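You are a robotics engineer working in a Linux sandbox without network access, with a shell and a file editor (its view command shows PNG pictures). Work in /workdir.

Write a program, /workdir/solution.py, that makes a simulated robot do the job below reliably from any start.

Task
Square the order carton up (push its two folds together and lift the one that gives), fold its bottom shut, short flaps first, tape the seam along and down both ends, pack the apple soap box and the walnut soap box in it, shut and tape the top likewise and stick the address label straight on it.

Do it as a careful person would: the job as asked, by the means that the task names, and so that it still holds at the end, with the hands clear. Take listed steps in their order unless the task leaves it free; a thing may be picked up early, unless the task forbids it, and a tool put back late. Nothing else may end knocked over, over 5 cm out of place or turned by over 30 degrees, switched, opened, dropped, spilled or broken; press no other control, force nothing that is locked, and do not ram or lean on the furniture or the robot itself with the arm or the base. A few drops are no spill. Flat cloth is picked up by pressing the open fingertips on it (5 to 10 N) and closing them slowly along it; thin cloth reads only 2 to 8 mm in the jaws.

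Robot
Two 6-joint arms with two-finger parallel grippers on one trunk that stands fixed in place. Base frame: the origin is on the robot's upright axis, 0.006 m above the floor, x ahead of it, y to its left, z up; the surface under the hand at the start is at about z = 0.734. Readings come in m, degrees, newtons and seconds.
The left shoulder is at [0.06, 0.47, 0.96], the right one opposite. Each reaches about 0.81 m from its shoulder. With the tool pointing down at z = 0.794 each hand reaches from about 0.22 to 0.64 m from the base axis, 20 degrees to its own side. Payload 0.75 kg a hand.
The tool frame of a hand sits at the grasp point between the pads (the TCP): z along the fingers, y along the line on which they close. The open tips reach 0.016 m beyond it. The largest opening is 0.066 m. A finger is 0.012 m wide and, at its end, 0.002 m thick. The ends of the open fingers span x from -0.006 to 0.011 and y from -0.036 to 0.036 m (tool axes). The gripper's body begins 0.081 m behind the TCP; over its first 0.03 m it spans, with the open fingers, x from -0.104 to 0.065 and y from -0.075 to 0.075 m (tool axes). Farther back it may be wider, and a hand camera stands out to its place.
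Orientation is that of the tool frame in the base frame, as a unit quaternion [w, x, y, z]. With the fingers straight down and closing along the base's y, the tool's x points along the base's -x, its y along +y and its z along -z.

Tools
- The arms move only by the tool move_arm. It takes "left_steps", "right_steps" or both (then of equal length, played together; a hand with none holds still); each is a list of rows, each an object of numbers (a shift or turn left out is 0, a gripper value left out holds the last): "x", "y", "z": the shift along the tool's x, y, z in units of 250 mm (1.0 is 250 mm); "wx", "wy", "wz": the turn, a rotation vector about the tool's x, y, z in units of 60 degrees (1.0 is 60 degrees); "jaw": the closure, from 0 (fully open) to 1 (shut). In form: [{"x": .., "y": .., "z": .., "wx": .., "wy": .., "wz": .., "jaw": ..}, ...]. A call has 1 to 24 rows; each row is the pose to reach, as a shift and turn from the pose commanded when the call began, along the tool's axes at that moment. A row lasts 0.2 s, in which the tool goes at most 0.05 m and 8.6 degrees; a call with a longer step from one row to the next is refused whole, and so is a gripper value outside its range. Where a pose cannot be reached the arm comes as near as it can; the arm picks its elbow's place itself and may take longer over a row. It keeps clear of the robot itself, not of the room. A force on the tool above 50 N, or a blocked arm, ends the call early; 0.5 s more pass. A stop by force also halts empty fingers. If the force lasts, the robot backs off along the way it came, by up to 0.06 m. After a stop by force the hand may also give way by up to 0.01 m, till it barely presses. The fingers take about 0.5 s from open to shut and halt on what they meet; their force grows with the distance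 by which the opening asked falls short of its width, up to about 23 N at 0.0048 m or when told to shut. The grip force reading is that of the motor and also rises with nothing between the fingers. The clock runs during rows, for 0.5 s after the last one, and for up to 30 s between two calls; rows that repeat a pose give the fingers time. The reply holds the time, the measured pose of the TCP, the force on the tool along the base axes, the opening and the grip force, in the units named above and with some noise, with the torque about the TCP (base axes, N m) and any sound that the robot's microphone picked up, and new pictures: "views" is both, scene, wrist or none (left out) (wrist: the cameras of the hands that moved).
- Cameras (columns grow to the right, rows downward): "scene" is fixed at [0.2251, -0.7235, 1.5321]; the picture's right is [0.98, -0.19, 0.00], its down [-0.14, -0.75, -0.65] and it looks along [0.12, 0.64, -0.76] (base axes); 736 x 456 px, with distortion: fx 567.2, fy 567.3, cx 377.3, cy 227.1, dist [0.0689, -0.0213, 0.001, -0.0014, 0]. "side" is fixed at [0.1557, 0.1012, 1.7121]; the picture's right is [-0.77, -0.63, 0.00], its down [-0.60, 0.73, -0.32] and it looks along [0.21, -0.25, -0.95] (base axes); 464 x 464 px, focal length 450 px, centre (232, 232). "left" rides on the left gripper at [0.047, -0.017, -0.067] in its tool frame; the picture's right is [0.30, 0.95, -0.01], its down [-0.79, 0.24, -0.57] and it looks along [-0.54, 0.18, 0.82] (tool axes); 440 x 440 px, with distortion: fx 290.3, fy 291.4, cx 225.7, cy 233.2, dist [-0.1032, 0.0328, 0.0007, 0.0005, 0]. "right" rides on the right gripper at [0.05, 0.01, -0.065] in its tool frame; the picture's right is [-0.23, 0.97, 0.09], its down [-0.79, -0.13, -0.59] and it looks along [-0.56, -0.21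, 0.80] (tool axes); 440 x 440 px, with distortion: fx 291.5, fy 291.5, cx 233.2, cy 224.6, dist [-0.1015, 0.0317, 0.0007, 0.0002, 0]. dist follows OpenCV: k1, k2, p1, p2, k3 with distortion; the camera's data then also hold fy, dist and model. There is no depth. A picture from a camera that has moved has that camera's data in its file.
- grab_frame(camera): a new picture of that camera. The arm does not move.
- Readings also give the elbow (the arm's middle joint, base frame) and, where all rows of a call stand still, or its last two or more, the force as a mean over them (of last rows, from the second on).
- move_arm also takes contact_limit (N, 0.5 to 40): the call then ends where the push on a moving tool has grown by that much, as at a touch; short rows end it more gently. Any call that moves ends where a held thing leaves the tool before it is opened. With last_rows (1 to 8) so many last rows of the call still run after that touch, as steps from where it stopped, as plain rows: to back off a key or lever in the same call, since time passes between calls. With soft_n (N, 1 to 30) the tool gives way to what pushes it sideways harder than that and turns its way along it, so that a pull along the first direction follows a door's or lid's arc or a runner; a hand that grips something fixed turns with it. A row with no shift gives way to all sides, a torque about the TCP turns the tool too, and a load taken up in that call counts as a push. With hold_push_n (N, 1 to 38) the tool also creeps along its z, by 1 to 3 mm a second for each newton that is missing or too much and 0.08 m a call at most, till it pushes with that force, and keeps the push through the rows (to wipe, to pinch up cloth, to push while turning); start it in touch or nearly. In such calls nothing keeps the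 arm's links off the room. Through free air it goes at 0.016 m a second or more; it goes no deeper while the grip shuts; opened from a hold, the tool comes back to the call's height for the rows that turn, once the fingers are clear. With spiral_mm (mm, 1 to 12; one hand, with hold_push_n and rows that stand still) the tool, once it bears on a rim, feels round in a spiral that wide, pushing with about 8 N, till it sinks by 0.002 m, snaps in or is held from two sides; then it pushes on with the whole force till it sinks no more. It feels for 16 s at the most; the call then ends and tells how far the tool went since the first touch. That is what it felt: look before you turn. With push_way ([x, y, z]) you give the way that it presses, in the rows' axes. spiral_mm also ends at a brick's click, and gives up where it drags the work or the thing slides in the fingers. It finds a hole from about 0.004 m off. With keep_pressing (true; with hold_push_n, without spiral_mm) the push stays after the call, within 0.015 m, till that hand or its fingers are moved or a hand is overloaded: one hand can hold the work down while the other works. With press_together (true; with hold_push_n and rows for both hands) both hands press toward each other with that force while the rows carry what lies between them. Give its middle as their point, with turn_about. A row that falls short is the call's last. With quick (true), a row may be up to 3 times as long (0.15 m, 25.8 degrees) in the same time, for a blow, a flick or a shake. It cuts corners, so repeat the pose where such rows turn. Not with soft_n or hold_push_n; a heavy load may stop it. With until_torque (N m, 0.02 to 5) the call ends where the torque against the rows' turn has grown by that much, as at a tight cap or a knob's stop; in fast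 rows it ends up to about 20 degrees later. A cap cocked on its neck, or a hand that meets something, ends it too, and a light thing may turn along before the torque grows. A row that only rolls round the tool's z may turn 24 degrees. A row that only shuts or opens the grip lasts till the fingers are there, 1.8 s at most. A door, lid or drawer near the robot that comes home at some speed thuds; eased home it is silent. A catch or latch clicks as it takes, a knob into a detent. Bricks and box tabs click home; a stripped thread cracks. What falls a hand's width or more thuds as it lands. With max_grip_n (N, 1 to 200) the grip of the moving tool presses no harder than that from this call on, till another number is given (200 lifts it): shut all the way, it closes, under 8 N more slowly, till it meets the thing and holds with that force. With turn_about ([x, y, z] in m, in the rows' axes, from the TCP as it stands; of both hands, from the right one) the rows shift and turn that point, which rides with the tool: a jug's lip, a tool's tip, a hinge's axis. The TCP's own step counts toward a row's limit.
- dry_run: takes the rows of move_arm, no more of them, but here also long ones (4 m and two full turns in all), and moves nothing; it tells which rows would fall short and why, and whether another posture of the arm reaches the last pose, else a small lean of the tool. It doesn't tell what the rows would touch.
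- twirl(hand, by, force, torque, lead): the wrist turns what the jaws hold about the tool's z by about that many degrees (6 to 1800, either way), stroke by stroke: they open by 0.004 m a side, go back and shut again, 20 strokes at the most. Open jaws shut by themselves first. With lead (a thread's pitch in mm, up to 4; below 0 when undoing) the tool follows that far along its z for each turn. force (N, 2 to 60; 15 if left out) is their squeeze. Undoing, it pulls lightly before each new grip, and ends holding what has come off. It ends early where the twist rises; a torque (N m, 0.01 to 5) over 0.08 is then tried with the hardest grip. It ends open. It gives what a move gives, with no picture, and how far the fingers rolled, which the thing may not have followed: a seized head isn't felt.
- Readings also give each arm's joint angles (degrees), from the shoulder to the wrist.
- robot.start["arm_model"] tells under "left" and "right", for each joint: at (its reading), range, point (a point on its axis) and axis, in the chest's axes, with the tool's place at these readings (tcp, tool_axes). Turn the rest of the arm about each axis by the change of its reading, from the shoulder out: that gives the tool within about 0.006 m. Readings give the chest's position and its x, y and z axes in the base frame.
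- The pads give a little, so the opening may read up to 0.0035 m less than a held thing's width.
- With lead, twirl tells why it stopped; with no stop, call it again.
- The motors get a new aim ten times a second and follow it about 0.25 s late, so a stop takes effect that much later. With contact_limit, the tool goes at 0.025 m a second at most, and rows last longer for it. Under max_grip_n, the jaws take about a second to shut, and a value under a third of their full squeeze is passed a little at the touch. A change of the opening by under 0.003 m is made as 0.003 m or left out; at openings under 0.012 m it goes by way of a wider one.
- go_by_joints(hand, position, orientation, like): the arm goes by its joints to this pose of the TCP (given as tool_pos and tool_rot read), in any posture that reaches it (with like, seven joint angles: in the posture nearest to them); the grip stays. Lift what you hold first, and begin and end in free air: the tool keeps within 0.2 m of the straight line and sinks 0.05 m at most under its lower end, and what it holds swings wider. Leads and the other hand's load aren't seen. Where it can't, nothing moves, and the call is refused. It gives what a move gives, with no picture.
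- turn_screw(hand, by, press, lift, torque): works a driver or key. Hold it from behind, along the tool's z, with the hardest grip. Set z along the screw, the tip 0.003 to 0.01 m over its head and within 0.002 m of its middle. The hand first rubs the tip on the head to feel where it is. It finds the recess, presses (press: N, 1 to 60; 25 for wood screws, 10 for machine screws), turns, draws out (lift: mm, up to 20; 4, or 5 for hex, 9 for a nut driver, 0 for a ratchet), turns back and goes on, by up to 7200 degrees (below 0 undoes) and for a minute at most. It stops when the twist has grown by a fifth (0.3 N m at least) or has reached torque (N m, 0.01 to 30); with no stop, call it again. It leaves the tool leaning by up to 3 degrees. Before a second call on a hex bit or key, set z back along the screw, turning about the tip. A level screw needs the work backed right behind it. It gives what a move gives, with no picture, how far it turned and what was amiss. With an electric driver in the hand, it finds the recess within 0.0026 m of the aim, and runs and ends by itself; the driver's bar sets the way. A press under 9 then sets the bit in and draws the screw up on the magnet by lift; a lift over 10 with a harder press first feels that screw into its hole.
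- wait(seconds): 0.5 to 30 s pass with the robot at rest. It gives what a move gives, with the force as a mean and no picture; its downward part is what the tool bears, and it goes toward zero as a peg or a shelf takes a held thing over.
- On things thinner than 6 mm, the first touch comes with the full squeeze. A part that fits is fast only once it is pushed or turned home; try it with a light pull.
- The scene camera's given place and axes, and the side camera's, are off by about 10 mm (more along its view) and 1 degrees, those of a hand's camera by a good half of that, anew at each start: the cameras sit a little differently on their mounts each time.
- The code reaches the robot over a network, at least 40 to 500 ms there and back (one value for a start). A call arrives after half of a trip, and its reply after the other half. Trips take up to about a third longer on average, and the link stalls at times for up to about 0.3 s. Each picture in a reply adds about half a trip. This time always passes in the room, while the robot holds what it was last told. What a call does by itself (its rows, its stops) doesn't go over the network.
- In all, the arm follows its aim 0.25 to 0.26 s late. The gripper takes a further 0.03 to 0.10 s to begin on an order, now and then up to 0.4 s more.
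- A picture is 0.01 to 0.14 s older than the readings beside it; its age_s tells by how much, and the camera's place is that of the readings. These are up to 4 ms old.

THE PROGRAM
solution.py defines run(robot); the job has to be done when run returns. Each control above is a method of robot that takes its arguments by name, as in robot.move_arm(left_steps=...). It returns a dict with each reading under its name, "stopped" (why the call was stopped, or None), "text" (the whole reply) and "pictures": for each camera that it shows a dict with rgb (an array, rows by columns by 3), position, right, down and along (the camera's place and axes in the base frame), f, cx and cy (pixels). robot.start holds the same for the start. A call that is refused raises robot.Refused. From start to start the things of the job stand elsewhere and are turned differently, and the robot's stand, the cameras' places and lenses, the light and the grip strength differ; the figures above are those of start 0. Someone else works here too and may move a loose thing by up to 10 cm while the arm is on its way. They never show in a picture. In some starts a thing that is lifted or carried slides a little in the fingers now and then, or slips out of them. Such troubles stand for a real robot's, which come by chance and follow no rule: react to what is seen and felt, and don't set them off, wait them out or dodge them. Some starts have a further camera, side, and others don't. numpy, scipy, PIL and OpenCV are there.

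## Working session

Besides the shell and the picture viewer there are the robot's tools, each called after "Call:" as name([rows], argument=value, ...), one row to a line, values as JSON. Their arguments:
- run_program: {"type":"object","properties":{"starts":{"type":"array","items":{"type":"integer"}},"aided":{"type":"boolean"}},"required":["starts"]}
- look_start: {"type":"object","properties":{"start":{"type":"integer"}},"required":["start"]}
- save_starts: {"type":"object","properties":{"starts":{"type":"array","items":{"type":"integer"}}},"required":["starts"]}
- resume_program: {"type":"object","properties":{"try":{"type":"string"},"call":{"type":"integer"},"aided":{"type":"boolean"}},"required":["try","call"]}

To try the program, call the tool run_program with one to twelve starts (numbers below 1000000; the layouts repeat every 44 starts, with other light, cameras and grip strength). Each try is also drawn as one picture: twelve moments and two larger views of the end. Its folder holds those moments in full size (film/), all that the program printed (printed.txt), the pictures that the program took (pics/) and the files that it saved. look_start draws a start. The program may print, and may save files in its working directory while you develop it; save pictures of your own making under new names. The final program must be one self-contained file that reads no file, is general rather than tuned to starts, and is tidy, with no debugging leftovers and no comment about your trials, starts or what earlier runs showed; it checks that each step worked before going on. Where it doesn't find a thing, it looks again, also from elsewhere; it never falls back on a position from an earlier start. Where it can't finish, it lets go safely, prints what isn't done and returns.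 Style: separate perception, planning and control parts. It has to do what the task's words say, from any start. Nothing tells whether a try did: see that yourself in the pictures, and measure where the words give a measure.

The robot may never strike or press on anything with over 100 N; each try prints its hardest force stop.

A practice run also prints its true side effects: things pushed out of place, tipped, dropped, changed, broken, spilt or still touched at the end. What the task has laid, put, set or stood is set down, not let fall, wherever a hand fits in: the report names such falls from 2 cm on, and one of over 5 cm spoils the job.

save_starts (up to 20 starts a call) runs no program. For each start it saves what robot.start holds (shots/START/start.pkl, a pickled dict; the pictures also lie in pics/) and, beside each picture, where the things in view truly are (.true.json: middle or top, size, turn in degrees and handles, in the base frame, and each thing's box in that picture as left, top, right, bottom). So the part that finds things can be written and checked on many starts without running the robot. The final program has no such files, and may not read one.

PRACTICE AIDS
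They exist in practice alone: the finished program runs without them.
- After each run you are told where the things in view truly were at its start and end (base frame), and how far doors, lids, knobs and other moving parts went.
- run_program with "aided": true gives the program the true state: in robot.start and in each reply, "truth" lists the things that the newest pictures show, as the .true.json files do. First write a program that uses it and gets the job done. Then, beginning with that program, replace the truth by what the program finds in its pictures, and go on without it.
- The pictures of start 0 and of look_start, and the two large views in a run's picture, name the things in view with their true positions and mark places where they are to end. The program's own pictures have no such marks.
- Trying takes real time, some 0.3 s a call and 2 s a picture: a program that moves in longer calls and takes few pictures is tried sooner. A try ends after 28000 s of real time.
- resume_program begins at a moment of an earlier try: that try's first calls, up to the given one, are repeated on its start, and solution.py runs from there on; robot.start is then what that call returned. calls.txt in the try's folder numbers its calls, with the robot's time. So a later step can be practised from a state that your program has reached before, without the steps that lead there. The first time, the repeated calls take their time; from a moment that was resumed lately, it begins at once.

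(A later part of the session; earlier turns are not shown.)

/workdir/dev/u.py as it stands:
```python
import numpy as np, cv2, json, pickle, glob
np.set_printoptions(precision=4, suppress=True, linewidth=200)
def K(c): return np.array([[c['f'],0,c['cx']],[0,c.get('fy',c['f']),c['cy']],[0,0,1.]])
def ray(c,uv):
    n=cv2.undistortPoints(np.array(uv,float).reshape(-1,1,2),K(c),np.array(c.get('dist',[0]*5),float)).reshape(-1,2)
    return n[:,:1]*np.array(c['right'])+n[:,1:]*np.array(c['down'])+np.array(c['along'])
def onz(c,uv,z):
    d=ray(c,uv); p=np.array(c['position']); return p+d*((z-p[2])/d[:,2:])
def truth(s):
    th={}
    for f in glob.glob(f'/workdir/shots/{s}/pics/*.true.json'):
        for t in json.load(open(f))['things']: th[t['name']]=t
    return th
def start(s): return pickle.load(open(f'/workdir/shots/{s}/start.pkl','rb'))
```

```bash
cd /workdir && cat src/50_perception.py dev/lib.py
```

```text
# ======================================================================================
# Perception: finding things, and calibrating arms and cameras on them
# ======================================================================================

CHANCE = 0.35  # the support that an outline gets from edges that have nothing to do with it


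def spread(half, step):
    count = int(half / step + 0.5)
    return np.arange(-count, count + 1) * step


def agreement(thing, views, reach=2.0, part=slice(None)):
    """How well the views bear the thing's outline out (0 to 1), and how many of its points are in sight."""
    outline, solids, support, count = thing.outline()[part], thing.solids(), 0.0, 0
    for view in views:
        borne, clear = view.support(*view.normals(outline[view.sees(outline, solids)]), reach)
        support, count = support + borne.sum(), count + clear.sum()
    return support / max(count, 1), count


def evidence(thing, views, reach=2.0, part=slice(None)):
    share, count = agreement(thing, views, reach, part)
    return (share - 0.2) * count


def scan(variants, views, half, step, keep=4):
    """Slide each variant of a thing over the table, half (x, y) to either side; gives the best distinct finds."""
    shifts = np.stack(np.meshgrid(spread(half[0], step), spread(half[1], step), [0.0]), -1)[:, :, 0]
    finds = []
    for thing in variants:
        outline, solids, score = thing.outline(), thing.solids(), np.zeros(shifts.shape[:2])
        for view in views:
            shown = outline[view.sees(outline, solids)]
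            every = len(shown.points) // 130 + 1
            points = (shown.points[::every] + shifts[:, :, None]).astype(np.float32)
            at = view.project(points)
            normals = (view.project(points + 1e-3 * shown.along[::every]) - at)[..., ::-1] * [-1, 1]
            support, clear = view.support(at, normals, 1.5 + step * view.focal[0] / np.linalg.norm(view.eye - thing.place))
            score += every * (support - CHANCE * clear).sum(2)
        peaks = np.argwhere(score == ndimage.maximum_filter(score, 3))
        for i, j in sorted(peaks, key=lambda p: -score[p[0], p[1]])[:keep]:
            finds.append((score[i, j], thing.changed(x=thing.x + shifts[i, j, 0], y=thing.y + shifts[i, j, 1])))
    best = []
    for _, thing in sorted(finds, key=lambda find: -find[0]):
        if len(best) < keep and all(apart(thing, other) > 1.3 * step for other in best):
            best.append(thing)
    return best


def apart(thing, other):
    """How far two states of a thing are from each other, at the most."""
    return np.linalg.norm(thing.solids().corners() - other.solids().corners(), axis=-1).max()


def refine(thing, views, reaches=(5, 3, 2, 1.3, 1), **doubts):
    """Fit the thing's place, and further values that are named with their doubt, to the views."""
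    doubts = {"x": 0.01, "y": 0.01, "yaw": 5, **doubts}
    cameras = [view.T for view in views]

    def moved(x):
        return thing.changed(**{name: getattr(thing, name) + doubt * step for (name, doubt), step in zip(doubts.items(), x)})

    return moved(settle(lambda x: (moved(x).outline(), moved(x).solids(), cameras), np.zeros(len(doubts)), views, reaches))


def locate(variants, views, half, step, keep=4, **doubts):
    return max((refine(thing, views, **doubts) for thing in scan(variants, views, half, step, keep)),
               key=lambda thing: evidence(thing, views))


def turned(thing, half, step):
    return [thing.changed(yaw=thing.yaw + by) for by in spread(half, step)]


class Calibration:
    """What the readings get wrong: each arm's base and joint zeros, and how each camera sits."""

    ARM = np.r_[[0.006] * 3, [0.008] * 3, np.radians([1.2, 1, 1, 4, 2.5, 4])]
    HAND_CAMERA = np.r_[0.004, 0.004, 0.007, [0.008] * 3]
    FIXED_CAMERA = np.r_[0.008, 0.008, 0.015, [0.015] * 3]

    def __init__(self, cameras):
        self.cameras = list(cameras)
        self.arms = {hand: Arm(hand) for hand in HANDS}
        self.adopt(np.zeros(24 + 6 * len(self.cameras)))

    def adopt(self, x):
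        self.x = x
        for arm, errors in zip(self.arms.values(), x[:24].reshape(2, 12) * self.ARM):
            arm.base, arm.offsets = pose(arm.shoulder) @ untwist(errors[:6]), errors[6:]
        doubts = [self.HAND_CAMERA if name in HANDS else self.FIXED_CAMERA for name in self.cameras]
        self.mounts = dict(zip(self.cameras, untwist(x[24:].reshape(-1, 6) * doubts)))

    def true_poses(self, views):
        poses = np.array([view.given @ self.mounts[view.name] for view in views])
        for hand, arm in self.arms.items():
            own = [k for k, view in enumerate(views) if view.name == hand]
            if own:
                q = np.array([views[k].joints[hand] for k in own])
                poses[own] = arm.forward(q) @ inverse(Arm(hand).forward(q)) @ poses[own]
        return poses

    def prepare(self, view, margin=0.008, also=Boxes()):
        """Put a view's camera where it truly is, and leave the robot out of its picture."""
        view.T = self.true_poses([view])[0]
        hulls = [STAND.grown(0.004).corners(), also.corners()]
        for hand, arm in self.arms.items():
            q, gap = view.joints[hand], view.gaps[hand]
            own = hand == view.name
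            hulls.append(apply(arm.forward(q), finger_wedges(gap)) if own else arm.boxes(q, gap).grown(margin).corners())
        view.cover(np.concatenate(hulls))
        return view

    def improve(self, things, views, reaches, steady=0.15):
        """Fit the errors, the table's height and the places of the things to the views, all together."""
        count = len(self.x)

        def moved(x):
            steps = x[count + 1:].reshape(-1, 3) * (0.03, 0.03, 5)
            return [thing.changed(x=thing.x + dx, y=thing.y + dy, yaw=thing.yaw + turn, table=things[0].table + 0.03 * x[count])
                    for thing, (dx, dy, turn) in zip(things, steps)]

        def arrange(x):
            self.adopt(x[:count])
            now = moved(x)
            return Outline.joined([thing.outline() for thing in now]), sum((thing.solids() for thing in now), Boxes()), self.true_poses(views)

        return moved(settle(arrange, np.r_[self.x, np.zeros(1 + 3 * len(things))], views, reaches, steady))

    def rough(self, carton, views):
        """A first calibration, from fitting each view's camera to the flat carton on its own."""
        poses = [pose_over(carton, view) for view in views]
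        weights = np.array([np.clip(evidence(carton, [view]) / 30, 0, 1) for view in views])
        marks = carton.outline().points[::40]

        def sights(cameras):
            return (marks - cameras[:, None, :3, 3]) @ cameras[:, :3, :3]

        wanted = sights(np.array(poses))

        def misfit(x):
            self.adopt(x[4:])
            cameras = pose(x[:3] * 0.02) @ about(carton.place, UP, x[3] * 2) @ self.true_poses(views)
            off = (sights(cameras) - wanted).reshape(len(views), -1) / (0.004 * np.sqrt(len(marks)))
            size = (off * off).sum(1, keepdims=True) + 1e-9
            return np.r_[x, (2 * weights[:, None] * off * np.sqrt(6 * np.log1p(size / 6) / size)).ravel()]

        x = least_squares(misfit, np.zeros(4 + len(self.x))).x
        self.adopt(x[4:])
        place = carton.place - x[:3] * 0.02
        return carton.changed(x=place[0], y=place[1], table=place[2], yaw=carton.yaw - x[3] * 2)


def pose_over(thing, view):
    """Find a camera's pose from a thing in its picture, though its reading may be off by ten degrees."""
    outline, solids = thing.outline(), thing.solids()
    shown = outline[view.sees(outline, solids)][::3]
    span = 11 if view.name in HANDS else 2
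    turns = np.stack(np.meshgrid(spread(span, 1), spread(span, 1), spread(span, 2.5)), -1).reshape(-1, 3)
    turns = Rotation.from_rotvec(np.radians(turns)).as_matrix()
    support, clear = view.support(view.pixels((shown.points - view.eye) @ view.T[:3, :3] @ turns), view.normals(shown)[1], 7)
    start = view.T @ pose(R=turns[(support - CHANCE * clear).sum(1).argmax()])
    settle(lambda x: (outline, solids, [start @ untwist(x * np.repeat([0.006, 0.03], 3))]), np.zeros(6), [view], (6, 4, 3, 2, 1.3, 1))
    return view.T
import sys,glob; sys.path.insert(0,'/workdir/dev')
import pickle,json,time
from u import truth,start
for f in sorted(glob.glob('/workdir/src/*.py')): exec(compile(open(f).read(),f,'exec'))
np.set_printoptions(precision=4, suppress=True, linewidth=220)
def out(n,im): cv2.imwrite('/workdir/pics/'+n+'.png',im[:,:,::-1])
def mkview(cam,pic,rd): return View(cam,pic,{h:np.radians(np.delete(rd[h+'_joint angles'],2)) for h in HANDS},{h:rd[h+'_finger_gap'] for h in HANDS})
def dots(v,*sets,sc=2):
    im=cv2.resize(v.rgb,None,fx=sc,fy=sc,interpolation=cv2.INTER_CUBIC); m=cv2.resize((~v.clear).astype(np.uint8),im.shape[1::-1],interpolation=cv2.INTER_NEAREST)>0; im[m,2]=im[m,2]//2+90
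    for P,col in zip(sets,((0,255,0),(0,128,255),(255,255,0))):
        for u in v.project(P):
            if abs(u).max()<3000: cv2.circle(im,tuple((((u+.5)*sc-.5)*8).astype(int)),9,col,-1,cv2.LINE_AA,3)
    return im
def grid(ims,cols,n='m'):
    h=max(i.shape[0] for i in ims); w=max(i.shape[1] for i in ims); W=np.zeros((h*((len(ims)+cols-1)//cols),w*cols,3),np.uint8)
    for k,i in enumerate(ims): W[h*(k//cols):h*(k//cols)+i.shape[0],w*(k%cols):w*(k%cols)+i.shape[1]]=i
    out(n,W)
```

```bash
cd /workdir && cat dev/exp_core.py && cat dev/cal4.py && cat dev/u.py && ls dev && cat dev/mock0.py
```

```text
from scipy.sparse.csgraph import shortest_path
import pickle
np.set_printoptions(precision=4, suppress=True, linewidth=200)
JOINT_COST = np.array([1.0, 1.0, 1.0, 0.6, 0.7, 0.6])
def within_limits(q, margin=4):
    return ((q > LIMITS[:, 0] + np.radians(margin)) & (q < LIMITS[:, 1] - np.radians(margin))).all(-1)
def joint_line(a, b, step=5):
    return np.linspace(a, b, int(np.degrees(np.linalg.norm(b - a)) / step) + 2)
def route(hand, start, goal, obstacles, gap=OPEN, load=Boxes(), margin=0.035):
    def room(q): return arm_boxes(hand, q, gap, load=load).clearance(obstacles)
    ends = np.array([start, goal]); room_at_ends = room(ends)
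    def free(q):
        away = np.linalg.norm((q[:, None] - ends) * JOINT_COST, axis=2)
        return room(q) >= np.minimum(margin, (room_at_ends - 0.003 + 0.03 * away).min(1))
    if free(joint_line(start, goal)).all(): return joint_line(start, goal)
    random = np.random.default_rng(0); nodes = [start, goal]
    for _ in range(150):
        q = start + (goal - start) * np.clip(random.uniform(-0.5, 1.5) + random.normal(0, 0.2, 6), 0, 1)
        nodes.append(q + random.uniform() * (random.normal(0, [0.4, 0.2, 0.25, 0.3, 0.4, 0.2]) - [0, 0.4, 0.1, 0, 0, 0]))
    nodes = np.array(nodes); keep = within_limits(nodes) & free(nodes) & (nodes[:, 2] > 0.45); keep[:2] = True; nodes = nodes[keep]
    cost = np.linalg.norm((nodes[:, None] - nodes) * JOINT_COST, axis=2) + 0.05; tried = set()
    for _ in range(400):
        before = shortest_path(cost, indices=1, return_predecessors=True)[1]
        if before[0] < 0: break
        way = [0]
        while way[-1] != 1: way.append(before[way[-1]])
        legs = list(zip(way, way[1:]))
        for i, j in legs:
            if (i, j) not in tried and not free(joint_line(nodes[i], nodes[j])).all():
                cost[i, j] = cost[j, i] = np.inf; break
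            tried.add((i, j))
        else: return np.vstack([start] + [joint_line(nodes[i], nodes[j])[1:] for i, j in legs])
    raise Trouble("no free way")
class Arms:
    def __init__(s, robot):
        s.robot, s.last = robot, robot.start; s.aim = {h: s.read_pose(h) for h in HANDS}; s.log=[]
    def read_pose(s, h): return pose(s.last[h + "_tool_pos"], Rotation.from_quat(np.roll(s.last[h + "_tool_rot"], -1)).as_matrix())
    def q(s, h): return np.radians(np.delete(s.last[h + "_joint angles"], 2))
    def sync(s, h):
        T = s.aim[h]; s.last = s.robot.go_by_joints(hand=h, position=T[:3, 3].tolist(), orientation=np.roll(Rotation.from_matrix(T[:3, :3]).as_quat(), 1).tolist(), like=list(s.last[h + "_joint angles"]))
        print('sync',h,s.last['clock'],twist(inverse(T)@s.read_pose(h)))
    def play(s, h, Q, **kw):
        rows = [s.aim[h]]
        for T in forward(h, Q): rows += list(between(rows[-1], T, np.linspace(0, 1, steps_needed(rows[-1], T, 0.048, 8.3) + 1)[1:]))
        for i in range(1, len(rows), 24):
            V = twist(inverse(s.aim[h]) @ np.array(rows[i:i + 24])) / ([0.25] * 3 + [np.pi / 3] * 3)
            s.last = s.robot.move_arm(**{h + "_steps": [dict(zip(("x", "y", "z", "wx", "wy", "wz"), v),**kw) for v in V.tolist()]}); s.aim[h] = rows[i:i + 24][-1]
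            if s.last["stopped"]: raise Trouble(s.last["stopped"])
    def look(s, c, **extra):
        r = s.robot.grab_frame(camera=c)
        s.log.append(dict(cam=c, pic=r['pictures'][c], truth=r.get('truth'), read={k: v for k, v in s.last.items() if k not in ('pictures', 'text', 'truth')}, **extra)); pickle.dump(s.log, open('log.pkl', 'wb'))
def run(robot):
    a = Arms(robot); T = {t['name']: t for t in robot.start['truth']}; c = T['order carton']; mid = np.array(c['centre']) + .075 * heading(c['yaw']); rng = np.random.default_rng(1)
    room = Boxes.spanning((-0.3, 0.195, -0.58, 0.58, 0.795, 0.835), (-0.3, -0.17, -0.05, 0.05, 0.83, 1.7), (0, 1, -1, 1, .5, .84), (.66, 1, -.6, 0, .7, 1.1), (.8, 1, -1, 1, .7, 2), (-.5, 1, .62, .7, .7, 2))
    mount = {h: inverse(a.read_pose(h)) @ pose(p['position'], np.column_stack([p['right'], p['down'], p['along']])) for h, p in robot.start['pictures'].items() if h in HANDS}
    park = np.radians([-10, -25, 110, 0, 70, 0]); cur = {}
    for h in HANDS: a.sync(h); cur[h] = a.q(h)
    def go(h, q):
        Q = route(h, cur[h], q, room + arm_boxes(OTHER[h], a.q(OTHER[h]), OPEN)); a.play(h, Q[1:]); cur[h] = q; return Q
    for h in HANDS: go(h, park)
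    for cam in robot.start['pictures']: a.look(cam)
    for h in HANDS:
        V = []
        while len(V) < 16:
            d = unit(rng.normal(0, .6, 3) * [1, 1, 0] - UP); Tt = pose(mid + rng.normal(0, .03, 3) * [1, 1, 0] - d * rng.uniform(.27, .45), axes(d, heading(rng.uniform(0, 360)))) @ pose(R=spin(0, -.15)) @ inverse(mount[h])
            q = backward(h, Tt, rng.uniform() < .2)
            if within_limits(q, 10) and q[2] > .5 and abs(q[3]) < 1.9 and abs(q[4]) > .2 and arm_boxes(h, q, OPEN).clearance(room + arm_boxes(OTHER[h], park, OPEN)) > .05: V.append(q)
        while V:
            q = V.pop(int(np.argmin([np.linalg.norm(v - cur[h]) for v in V]))); Q = go(h, q); a.look(h, Q=Q)
            print(h[0], np.degrees(q).round(), np.degrees(a.q(h) - q).round(1))
        go(h, park)
    Tl = pose([.42, .16, 1.12], axes(-Y, -UP)) @ pose(R=spin(0, -.25)) @ inverse(mount['left']); go('left', min((backward('left', Tl, f) for f in (0, 1)), key=lambda q: abs(q[[3, 5]]).max()))
    for y in (Y, X, -X):
        go('right', backward('right', pose([.42, -.13, 1.04], axes(-UP, y)))); a.look('left'); a.look('scene')
    for j in (.5, 1):
        for h in HANDS: a.play(h, [cur[h]] * 4, jaw=j); a.look(h)
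from lib import *
from cal0 import cartonpose
for s in(3,5,7):
    L=pickle.load(open(f'/workdir/runs/041_start{s}/log.pkl','rb')); C=cartonpose(L); t0=time.time()
    cal=Calibration({e['cam'] for e in L}); F=[cal.prepare(mkview(e['cam'],e['pic'],e['read']),.025) for e in L[:4] if e['cam'] not in HANDS]
    box=locate(turned(LyingCarton(.39,-.13,-90,.74),35,3.5),F[:1],(.2,.24),.012,table=.02); print(s,vars(box),agreement(box,F[:1]),time.time()-t0)
    V=F+[cal.prepare(mkview(e['cam'],e['pic'],e['read']),.025) for e in L if 'Q' in e]
    box=cal.rough(box,V); print(' rough',vars(box),time.time()-t0)
    for v in V: cal.prepare(v)
    box,=cal.improve([box],V,(3,2,1.5,1,1)); print(' fine',vars(box),'true',C[:3,3],azimuth(C[:,0]),time.time()-t0); print(np.array([agreement(box,[v])[0] for v in V]).round(2))
    for v in V: v._distances=None
    pickle.dump((cal.cameras,cal.x,vars(box)),open(f'/workdir/dev/cal{s}.pkl','wb'))
import numpy as np, cv2, json, pickle, glob
np.set_printoptions(precision=4, suppress=True, linewidth=200)
def K(c): return np.array([[c['f'],0,c['cx']],[0,c.get('fy',c['f']),c['cy']],[0,0,1.]])
def ray(c,uv):
    n=cv2.undistortPoints(np.array(uv,float).reshape(-1,1,2),K(c),np.array(c.get('dist',[0]*5),float)).reshape(-1,2)
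    return n[:,:1]*np.array(c['right'])+n[:,1:]*np.array(c['down'])+np.array(c['along'])
def onz(c,uv,z):
    d=ray(c,uv); p=np.array(c['position']); return p+d*((z-p[2])/d[:,2:])
def truth(s):
    th={}
    for f in glob.glob(f'/workdir/shots/{s}/pics/*.true.json'):
        for t in json.load(open(f))['things']: th[t['name']]=t
    return th
def start(s): return pickle.load(open(f'/workdir/shots/{s}/start.pkl','rb'))
base0.py
base1.py
cal0.py
cal1.py
cal2.py
cal3.pkl
cal3.py
cal4.py
cal5.pkl
cal7.pkl
col.py
exp_core.py
kfit.py
lib.py
m.sh
mock.py
mock0.py
mont.py
rect.py
th0.py
th1.py
top.py
u.py
import sys; sys.path.insert(0,'/workdir/dev')
from u import *; import os
S={}; exec(compile(open('/workdir/solution.py').read(),'/workdir/solution.py','exec'),S); globals().update({k:v for k,v in S.items() if k[0]!='_' and k not in('start','truth')})
class M:
    def __init__(s,n): s.d=dict(start(n),truth=list(truth(n).values())); s.start=dict(s.d)
    def move_arm(s,**k):
        for h in HANDS:
            T0=pose(s.d[h+'_tool_pos'],Rotation.from_quat(np.roll(s.d[h+'_tool_rot'],-1)).as_matrix())
            for r in k.get(h+'_steps',[]):
                T=T0@untwist(np.array([r[a]*.25 for a in 'xyz']+[r['w'+a]*np.pi/3 for a in 'xyz'])); q0=np.radians(np.delete(s.d[h+'_joint angles'],2))
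                q=min((backward(h,T,f) for f in(0,1)),key=lambda q:abs(q-q0).sum()); assert within_limits(q,0),(h,np.degrees(q))
                s.d.update({h+'_tool_pos':list(T[:3,3]),h+'_tool_rot':np.roll(Rotation.from_matrix(T[:3,:3]).as_quat(),1),h+'_joint angles':list(np.insert(np.degrees(q),2,0))}); s.d['clock']+=.2
        return dict(s.d)
    def go_by_joints(s,**k): return dict(s.d)
    def grab_frame(s,camera): return dict(s.d)
os.chdir('/tmp'); m=M(int(sys.argv[1])); S['run'](m); print('ok',m.d['clock'])
```

```bash
cd /workdir && cat dev/base1.py | head -250; tail -60 solution.py
```

```text
import numpy as np, pickle, time, json
from scipy.spatial.transform import Rotation as Rot
np.set_printoptions(precision=4, suppress=True, linewidth=200)
UP=np.array([0,0,1.])
def unit(v):
    v=np.asarray(v,float); return v/np.linalg.norm(v)
def q2R(q): return Rot.from_quat([q[1],q[2],q[3],q[0]]).as_matrix()
def R2q(R):
    q=Rot.from_matrix(R).as_quat(); return [float(q[3]),float(q[0]),float(q[1]),float(q[2])]
def frame(z,y):
    z=unit(z); y=np.asarray(y,float); y=unit(y-z*(y@z)); return np.column_stack([np.cross(y,z),y,z])
def rot(axis,deg): return Rot.from_rotvec(unit(axis)*np.radians(deg)).as_matrix()
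class Ctl:
    def __init__(s,robot):
        s.r=robot; s.last=robot.start; s.log=[]
        s.cmd={h:s.pose(h) for h in('left','right')}
        s.show=['order carton']; s.T={}; s.note(robot.start)
        if s.last['clock']>0:
            import glob
            E=[json.loads(l) for f in glob.glob('/workdir/runs/*/cmd.txt') for l in open(f)]
            k=s.key(); E=[(np.abs(np.array(e['k'])-k).max(),i,e) for i,e in enumerate(E)]
            if E and min(E)[0]<.002: s.cmd={h:(np.array(v[0]),np.array(v[1])) for h,v in min(E)[2]['c'].items()}
            else: print('NO CMD RECORD')
    def key(s): return [s.last['clock']*.002,*s.last['left_tool_pos'],*s.last['right_tool_pos']]
    def rec(s):
        with open('cmd.txt','a') as f: f.write(json.dumps(dict(k=[float(x) for x in s.key()],c={h:[v[0].tolist(),v[1].tolist()] for h,v in s.cmd.items()}))+'\n')
    def note(s,r):
        s.seen=set()
        for t in r.get('truth') or []:
            n=t['name'].replace('order carton ',''); s.T[n]=t; s.seen.add(n)
    def pose(s,h): return np.array(s.last[h+'_tool_pos']),q2R(s.last[h+'_tool_rot'])
    def rep(s,hs,tag=''):
        for h in hs:
            pm,Rm=s.pose(h); p,R=s.cmd[h]
            print(tag,h[0],'at',pm.round(3),'err',((pm-p)*1e3).round(0),np.degrees(Rot.from_matrix(Rm@R.T).as_rotvec()).round(1),'F',s.last[h+'_wrist_force'],'gap',s.last[h+'_finger_gap'],'t',s.last['clock'],s.last['stopped'] or '',[ (k,v) for k,v in s.last.items() if 'sound' in k or 'heard' in k] or '')
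    def joints(s,h,p,R,flip=None):
        kw={} if flip is None else dict(like=[float(x) for x in np.insert(np.degrees(ik(h,p,R,flip)),2,0)])
        s.last=s.r.go_by_joints(hand=h,position=[float(x) for x in p],orientation=R2q(R),**kw); s.cmd[h]=(np.array(p,float),R); s.rep([h],'J'); s.rec()
    def move(s,left=None,right=None,jaw={},step=0.04,turn=8,quiet=False,**kw):
        W={h:(w if isinstance(w,list) else [w]) for h,w in(('left',left),('right',right)) if w is not None}
        path={h:[] for h in W}; cur=dict(s.cmd)
        for i in range(max(len(w) for w in W.values())):
            tg={h:w[min(i,len(w)-1)] for h,w in W.items()}
            tg={h:(np.array(p,float),cur[h][1] if R is None else R) for h,(p,R) in tg.items()}
            rv={h:Rot.from_matrix(cur[h][1].T@tg[h][1]).as_rotvec() for h in W}
            n=int(max(max(1,np.ceil(np.linalg.norm(tg[h][0]-cur[h][0])/step),np.ceil(np.degrees(np.linalg.norm(rv[h]))/turn)) for h in W))
            for h in W:
                p0,R0=cur[h]; path[h]+=[(p0+(tg[h][0]-p0)*k/n,R0@Rot.from_rotvec(rv[h]*k/n).as_matrix()) for k in range(1,n+1)]; cur[h]=tg[h]
        N=len(next(iter(path.values())))
        for h in W:
            q0=np.radians(np.delete(s.last[h+'_joint angles'],2))
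            for k,(p,R) in enumerate(path[h]):
                qs=[ik(h,p,R,f) for f in(False,True)]
                if qs[0] is None: raise RuntimeError(f'{h} out of reach at {k}/{N} {p}')
                q=min((q0+(q-q0+np.pi)%(2*np.pi)-np.pi for q in qs),key=lambda q:abs(q-q0).sum())
                if (q<LIM[:,0]).any() or (q>LIM[:,1]).any(): raise RuntimeError(f'{h} joint limit at {k}/{N} {p} {np.degrees(q)}')
                q0=q
        for i in range(0,N,24):
            a={}
            for h in W:
                p0,A=s.cmd[h]; rows=[]
                for q,Q in path[h][i:i+24]:
                    d=A.T@(q-p0)/.25; w=np.degrees(Rot.from_matrix(A.T@Q).as_rotvec())/60
                    row=dict(zip(('x','y','z','wx','wy','wz'),map(float,[*d,*w])))
                    if h in jaw: row['jaw']=float(jaw[h])
                    rows.append(row)
                a[h+'_steps']=rows; s.cmd[h]=(q,Q)
            s.last=s.r.move_arm(**a,**kw)
            for l in s.last['text'].split('\n'):
                if l and not l.startswith(('clock','left_','right_','chest','left joints','right joints')): print('TEXT',l[:200])
            if s.last['stopped']:
                for h in W: s.cmd[h]=s.pose(h)
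                break
        s.rec()
        if not quiet or s.last['stopped']: s.rep(W)
        return s.last
    def q(s,h): return np.radians(np.delete(s.last[h+'_joint angles'],2))
    def jmove(s,h,*qs,**kw):
        q0=s.q(h); W=[]
        for q in qs:
            n=int(np.ceil(np.degrees(np.linalg.norm(q-q0))/6)); W+=[fk(h,q0+(q-q0)*k/n) for k in range(1,n+1)]; q0=q
        print('jmove',len(W),'lowest',min(p[2] for p,R in W).round(3)); s.move(**{h:W},step=.048,turn=8.4,**kw); print('  q err',np.degrees(s.q(h)-q0).round(0))
    def grip(s,h,j,n=3,**kw): return s.move(**{h:[s.cmd[h]]*n},jaw={h:j},**kw)
    def look(s,*cams):
        seen=set()
        for c in cams:
            r=s.r.grab_frame(camera=c); s.note(r); seen|=s.seen
            s.log.append(dict(cam=c,pic={k:v for k,v in r['pictures'][c].items() if k!='rgb'},truth=r.get('truth'),read={k:v for k,v in s.last.items() if k not in('pictures','text','truth')},cmd=dict(s.cmd)))
        s.seen=seen; s.save()
    def angles(s,tag=''):
        print('  >>',tag,' '.join(''.join(w[0] for w in n.replace('back','K').split())+'=%g'%s.T[n]['now'] for n in sorted(s.seen) if abs(s.T[n].get('now',0))>1),
              *[(n[:12],s.T[n]['centre'],s.T[n].get('yaw'),s.T[n].get('tilt',s.T[n].get('axis'))) for n in s.show if n in s.seen])
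    def save(s): pickle.dump(s.log,open('log.pkl','wb'))
SIDE={'left':-1,'right':1}
LIM=np.radians([[-175,175],[-104,70],[2,178],[-175,175],[-105,126],[-175,175]])
def Rz(a): c,s=np.cos(a),np.sin(a); return np.array([[c,-s,0],[s,c,0],[0,0,1.]])
def Ry(a): c,s=np.cos(a),np.sin(a); return np.array([[c,0,s],[0,1.,0],[-s,0,c]])
def fk(h,q):
    s=SIDE[h]; S=np.array([.06,-.47*s,.96]); A=Rz(s*q[0]); e=S+A@Ry(q[1])@[.06,0,.3]; B=A@Ry(q[1]+q[2]); w=e+.3*B[:,2]
    R=B@Rz(s*q[3])@Ry(q[4])@Rz(s*q[5]); return w+.2*R[:,2],R
def ik(h,p,R,flip=False):
    s=SIDE[h]; d=p-.2*R[:,2]-[.06,-.47*s,.96]; a=np.arctan2(d[1],d[0]); r=np.hypot(d[0],d[1]); L=np.hypot(r,d[2]); U=np.hypot(.06,.3)
    ce=(L*L-U*U-.09)/(2*U*.3)
    if abs(ce)>1: return None
    el=np.arccos(ce); up=np.arctan2(r,d[2])-np.arctan2(.3*np.sin(el),U+.3*ce); q1=up-np.arctan2(.06,.3); q2=up+el-q1
    M=(Rz(a)@Ry(q1+q2)).T@R; g=-1 if flip else 1
    return np.array([s*a,q1,q2,s*np.arctan2(g*M[1,2],g*M[0,2]),g*np.arccos(np.clip(M[2,2],-1,1)),s*np.arctan2(g*M[2,1],-g*M[2,0])])
from scipy.optimize import least_squares
def gunpose(g,G0):
    o=np.array(g['centre']); hd=np.array(g['handles'][0])-o
    def res(w):
        G=Rot.from_rotvec(w).as_matrix()@G0
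        return [*((G@[-.094,-.0175,0]-hd)*1e3),np.degrees(np.arccos(G[2,2]))-g['tilt'],((np.degrees(np.arctan2(G[1,0],G[0,0]))-g['yaw']+180)%360-180)*np.hypot(*G[:2,0]),*(w*.1)]
    s=least_squares(res,np.full(3,.01)); G=Rot.from_rotvec(s.x).as_matrix()@G0
    if s.cost>3: print('gunpose poor',s.fun)
    return o+G@[.141,-.05,0],G
G_IN_TOOL=np.diag([-1.,1,-1])
def inhand(c,tag=''):
    p,R=c.pose('right'); P,G=gunpose(c.T['red tape gun'],R@G_IN_TOOL); rp,rR=G.T@(p-P),G.T@R
    print('  G',tag,'roller',P.round(3),'elev %.0f'%np.degrees(np.arctan2(-G[2,0],G[2,1])),'w',G[:,2].round(2),'tcp in gun',(rp*1e3).round(0),'rot',np.degrees(Rot.from_matrix(rR@G_IN_TOOL).as_rotvec()).round(0),'' if 'red tape gun' in c.seen else 'STALE')
    return rp,rR
def lean(h,p,tilt,y):
    d=unit((np.array(p)-[.06,-.47*SIDE[h],0])*[1,1,0]); return frame(d*np.tan(np.radians(tilt))-UP,y)
def tip(p,R): return np.array(p)-.0135*R[:,2],R
def jac(h,q):
    p,R=fk(h,q); J=np.zeros((6,6))
    for i in range(6):
        d=np.zeros(6); d[i]=1e-6; p1,R1=fk(h,q+d); J[:3,i]=(p1-p)/1e-6; J[3:,i]=Rot.from_matrix(R1@R.T).as_rotvec()/1e-6
    return J
KJ=np.array([68,220,200,30,50,6.])
def push(h,pose,F,hidden=.0005):
    p,R=pose; J=jac(h,ik(h,p,R)); d=J@(J[:3].T@F/KJ); return p+d[:3]+hidden*np.array(F),Rot.from_rotvec(d[3:]).as_matrix()@R
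def fold(c,names,side,F,Rs,stops,r=.062,back=True,jaw=0):
    H={h:np.array(c.T[n]['pivot']) for h,n in names.items()}; mid=(H['left']+H['right'])/2; N={h:unit(mid-H[h]) for h in H}
    H={h:H[h]+np.cross(N[h],UP)*side for h in H}
    def at(h,a,F):
        a=np.radians(a); return push(h,tip(H[h]+r*(N[h]*np.sin(a)+UP*np.cos(a)),Rs[h]),F*(N[h]*np.cos(a)-UP*np.sin(a)))
    c.move(**{h:[tip(H[h]-N[h]*.04+UP*z,Rs[h]) for z in(.115,.06)] for h in H},jaw={'left':jaw,'right':jaw},step=.03,quiet=True)
    a0=-10
    for a1 in stops:
        c.move(**{h:[at(h,a,F*np.clip((a+10)/30,0,1)) for a in range(a0,a1+1,5)] for h in H},quiet=a1<60); a0=a1+5; c.look('left','right','scene'); c.angles(a1)
    if back: c.move(**{h:[at(h,a,0) for a in(90,60,40)]+[tip(H[h]+N[h]*.03+UP*.115,Rs[h])] for h in H},step=.015,quiet=True); c.look('left','right','scene'); c.angles()
def bend(c,h,name,stops,sg=1,r=.045):
    f=c.T[name]; H=np.array(f['pivot']); mid=(np.array(c.T['left wall']['centre'])+c.T['right wall']['centre'])/2
    n=unit(np.cross(f['axis'],UP)); n*=np.sign(n@(mid-H)); ax=np.cross(UP,n); a0=int(f['now'])
    def at(a,r=r): A=rot(ax,a); return H+A@(UP*r-n*.002),A@frame(-UP,sg*n)
    c.move(**{h:[at(a0,.12),at(a0)]},jaw={h:.3},step=.02,quiet=True); c.grip(h,1,quiet=True); c.look(h,'scene'); c.angles('pinched')
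    for a1 in stops:
        c.move(**{h:[at(a) for a in np.linspace(a0,a1,6)[1:]]}); a0=a1; c.look(h,'scene'); c.angles(a1)
    c.grip(h,.3,quiet=True); c.move(**{h:at(a0,.125)},step=.02,quiet=True); c.look(h,'scene'); c.angles('free')
def shoulder(h): return np.array([.06,-.47*SIDE[h],.96])
def padfold(c,names,stops,F=4,r=.058,lam=(20,27),jaw=.55,side={},sg={},a0=-10,leave=True,shift={}):
    H={h:np.array(c.T[n]['pivot']) for h,n in names.items()}; mid=(H['left']+H['right'])/2; N={h:unit(mid-H[h]) for h in H}; H={h:H[h]+shift.get(h,0) for h in H}
    def at(h,a,F,out=0,up=0):
        t=np.cross(N[h],UP); t*=np.sign(t@(H[h]-shoulder(h))); l=np.radians(np.interp(a,[50,90],lam))
        z=N[h]*np.sin(l)-UP*np.cos(l); y=N[h]*np.cos(l)+UP*np.sin(l)
        R=frame(z+t*np.tan(np.radians(side.get(h,0))),y*sg[h]); off=y*.033*(1-jaw)
        a=np.radians(a); return push(h,tip(H[h]+off+r*(N[h]*np.sin(a)+UP*np.cos(a))-N[h]*out+UP*(up+.005),R),F*(N[h]*np.cos(a)-UP*np.sin(a)))
    if a0<0:
        c.move(**{h:[at(h,0,0,.012,z) for z in(.04,0)] for h in H},jaw={'left':jaw,'right':jaw},step=.03,quiet=True)
        c.look('left','right','scene'); c.angles()
    for a1 in stops:
        c.move(**{h:[at(h,a,F*np.clip((a+5)/15,0,1)) for a in np.linspace(a0,a1,int(abs(a1-a0)/3)+1)[1:]] for h in H},quiet=a1<60); a0=a1; c.look('left','right','scene'); c.angles(a1)
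        if c.last['stopped']: break
    if leave: c.move(**{h:[at(h,min(a0,70),0),at(h,40,0,0,.01),at(h,20,0,0,.04)] for h in H},step=.015,quiet=True); c.look('left','right','scene'); c.angles()
def boxframe(c):
    s=unit(np.cross(c.T['front bottom flap']['axis'],UP)); t=s*np.sign(s@(np.array(c.T['back bottom flap']['pivot'])-c.T['front bottom flap']['pivot']))
    return (np.array(c.T['back bottom flap']['pivot'])+c.T['front bottom flap']['pivot'])/2,np.cross(UP,t),t
def fork(c,stops,ins=.036,lam=50,depth=.011):
    o,s,t=boxframe(c); E=dict(left=1,right=-1); l=np.radians(lam)
    def at(h,rho,ti,z,g):
        e=E[h]; n=t*e; R=frame(-s*e*np.sin(l)-UP*np.cos(l),t*e); A=rot(np.cross(UP,n),rho)
        P=o+s*e*(.112-ins)+n*(ti-.077)+UP*z
        return tip(P-A@n*g/2,A@R)
    q1=ik('right',*at('right',0,.022,.15,.044),True); q0=c.q('right'); qa=np.r_[np.radians([-10,-10,110]),q1[3],.6,q1[5]]; qb=qa.copy(); qb[4]=-.7
    c.jmove('right',qa,qb,q1)
    c.move(**{h:at(h,0,.022,.15,.044) for h in E},jaw=dict(left=.33,right=.33),quiet=True); c.look('left','right','scene'); c.angles('above'); print(o,s); o,s,t=boxframe(c); print(o,s)
    c.move(**{h:at(h,0,.022,.10,.044) for h in E},quiet=True)
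    c.move(**{h:[at(h,0,.022,z,.044) for z in(.03,-depth)] for h in E},step=.015); c.look('left','right','scene'); c.angles('in')
    c.move(**{h:[at(h,0,.010,-depth,.02)]*3 for h in E},jaw=dict(left=.7,right=.7),quiet=True); r0=0
    for r1 in stops:
        c.move(**{h:[at(h,r,np.interp(r,[0,30],[.01,.004]),-depth,.02) for r in np.linspace(r0,r1,6)[1:]] for h in E}); r0=r1; c.look('left','right','scene'); c.angles(r1)
    c.r.wait(seconds=8)
    c.move(**{h:(c.cmd[h][0]+s*E[h]*.04-c.cmd[h][1][:,2]*.03,None) for h in E},step=.01,quiet=True); c.look('left','right','scene'); c.angles('out')
def getgun(c):
    g=c.T['red tape gun']; G=Rz(np.radians(g['yaw'])); u,v=G[:,0],G[:,1]; p=np.array(g['centre'])-.05*u-.0175*v-UP*.002; R=frame(-UP,v)
    c.move(right=[(p+UP*.08,R)],jaw=dict(right=0),quiet=True); c.move(right=(p,R),step=.02,quiet=True); c.grip('right',1,quiet=True)
    c.move(right=(p+UP*.12+u*.03,R),step=.01,quiet=True); c.move(right=(p+UP*.32-u*.1,R),step=.02); c.look('right','scene'); return inhand(c)
def gunat(P,e,s,rp,rR):
    e=np.radians(e); Gq=np.column_stack([-s*np.cos(e)-UP*np.sin(e),-s*np.sin(e)+UP*np.cos(e),np.cross(UP,s)]); return np.array(P)+Gq@rp,Gq@rR
def taper(c):
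    o,s,t=boxframe(c); rp,rR=inhand(c)
    def go(a,z,e,look=True,y=0,**k):
        c.move(right=gunat(o+s*a+UP*z+t*y,e,s,rp,rR),**k)
        if look:
            c.look('left','right','scene'); r=inhand(c); c.angles(); P,G=gunpose(c.T['red tape gun'],c.pose('right')[1]@G_IN_TOOL); o1,s1,t1=boxframe(c); print('   roller in box',((P-o1)@np.array([s1,t1,UP]).T*1e3).round()); return r
    return go
    for _ in range(150):
        q = start + (goal - start) * np.clip(random.uniform(-0.5, 1.5) + random.normal(0, 0.2, 6), 0, 1)
        nodes.append(q + random.uniform() * (random.normal(0, [0.4, 0.2, 0.25, 0.3, 0.4, 0.2]) - [0, 0.4, 0.1, 0, 0, 0]))
    nodes = np.array(nodes); keep = within_limits(nodes) & free(nodes) & (nodes[:, 2] > 0.45); keep[:2] = True; nodes = nodes[keep]
    cost = np.linalg.norm((nodes[:, None] - nodes) * JOINT_COST, axis=2) + 0.05; tried = set()
    for _ in range(400):
        before = shortest_path(cost, indices=1, return_predecessors=True)[1]
        if before[0] < 0: break
        way = [0]
        while way[-1] != 1: way.append(before[way[-1]])
        legs = list(zip(way, way[1:]))
        for i, j in legs:
            if (i, j) not in tried and not free(joint_line(nodes[i], nodes[j])).all():
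                cost[i, j] = cost[j, i] = np.inf; break
            tried.add((i, j))
        else: return np.vstack([start] + [joint_line(nodes[i], nodes[j])[1:] for i, j in legs])
    raise Trouble("no free way")
class Arms:
    def __init__(s, robot):
        s.robot, s.last = robot, robot.start; s.aim = {h: s.read_pose(h) for h in HANDS}; s.log=[]
    def read_pose(s, h): return pose(s.last[h + "_tool_pos"], Rotation.from_quat(np.roll(s.last[h + "_tool_rot"], -1)).as_matrix())
    def q(s, h): return np.radians(np.delete(s.last[h + "_joint angles"], 2))
    def sync(s, h):
        T = s.aim[h]; s.last = s.robot.go_by_joints(hand=h, position=T[:3, 3].tolist(), orientation=np.roll(Rotation.from_matrix(T[:3, :3]).as_quat(), 1).tolist(), like=list(s.last[h + "_joint angles"]))
        print('sync',h,s.last['clock'],twist(inverse(T)@s.read_pose(h)))
    def play(s, h, Q, **kw):
        rows = [s.aim[h]]
        for T in forward(h, Q): rows += list(between(rows[-1], T, np.linspace(0, 1, steps_needed(rows[-1], T, 0.048, 8.3) + 1)[1:]))
        for i in range(1, len(rows), 24):
            V = twist(inverse(s.aim[h]) @ np.array(rows[i:i + 24])) / ([0.25] * 3 + [np.pi / 3] * 3)
            s.last = s.robot.move_arm(**{h + "_steps": [dict(zip(("x", "y", "z", "wx", "wy", "wz"), v),**kw) for v in V.tolist()]}); s.aim[h] = rows[i:i + 24][-1]
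            if s.last["stopped"]: raise Trouble(s.last["stopped"])
    def look(s, c, **extra):
        r = s.robot.grab_frame(camera=c)
        s.log.append(dict(cam=c, pic=r['pictures'][c], truth=r.get('truth'), read={k: v for k, v in s.last.items() if k not in ('pictures', 'text', 'truth')}, **extra)); pickle.dump(s.log, open('log.pkl', 'wb'))
def run(robot):
    a = Arms(robot); T = {t['name']: t for t in robot.start['truth']}; c = T['order carton']; mid = np.array(c['centre']) + .075 * heading(c['yaw']); rng = np.random.default_rng(1)
    room = Boxes.spanning((-0.3, 0.195, -0.58, 0.58, 0.795, 0.835), (-0.3, -0.17, -0.05, 0.05, 0.83, 1.7), (0, 1, -1, 1, .5, .84), (.66, 1, -.6, 0, .7, 1.1), (.8, 1, -1, 1, .7, 2), (-.5, 1, .62, .7, .7, 2))
    mount = {h: inverse(a.read_pose(h)) @ pose(p['position'], np.column_stack([p['right'], p['down'], p['along']])) for h, p in robot.start['pictures'].items() if h in HANDS}
    park = np.radians([-10, -25, 110, 0, 70, 0]); cur = {}
    for h in HANDS: a.sync(h); cur[h] = a.q(h)
    def go(h, q):
        Q = route(h, cur[h], q, room + arm_boxes(OTHER[h], a.q(OTHER[h]), OPEN)); a.play(h, Q[1:]); cur[h] = q; return Q
    for h in HANDS: go(h, park)
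    for cam in robot.start['pictures']: a.look(cam)
    for h in HANDS:
        V = []
        while len(V) < 16:
            d = unit(rng.normal(0, .6, 3) * [1, 1, 0] - UP); Tt = pose(mid + rng.normal(0, .03, 3) * [1, 1, 0] - d * rng.uniform(.27, .45), axes(d, heading(rng.uniform(0, 360)))) @ pose(R=spin(0, -.15)) @ inverse(mount[h])
            q = backward(h, Tt, rng.uniform() < .2)
            if within_limits(q, 10) and q[2] > .5 and abs(q[3]) < 1.9 and abs(q[4]) > .2 and arm_boxes(h, q, OPEN).clearance(room + arm_boxes(OTHER[h], park, OPEN)) > .05: V.append(q)
        while V:
            q = V.pop(int(np.argmin([np.linalg.norm(v - cur[h]) for v in V]))); Q = go(h, q); a.look(h, Q=Q)
            print(h[0], np.degrees(q).round(), np.degrees(a.q(h) - q).round(1))
        go(h, park)
    Tl = pose([.42, .16, 1.12], axes(-Y, -UP)) @ pose(R=spin(0, -.25)) @ inverse(mount['left']); go('left', min((backward('left', Tl, f) for f in (0, 1)), key=lambda q: abs(q[[3, 5]]).max()))
    for y in (Y, X, -X):
        go('right', backward('right', pose([.42, -.13, 1.04], axes(-UP, y)))); a.look('left'); a.look('scene')
    for j in (.5, 1):
        for h in HANDS: a.play(h, [cur[h]] * 4, jaw=j); a.look(h)
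```

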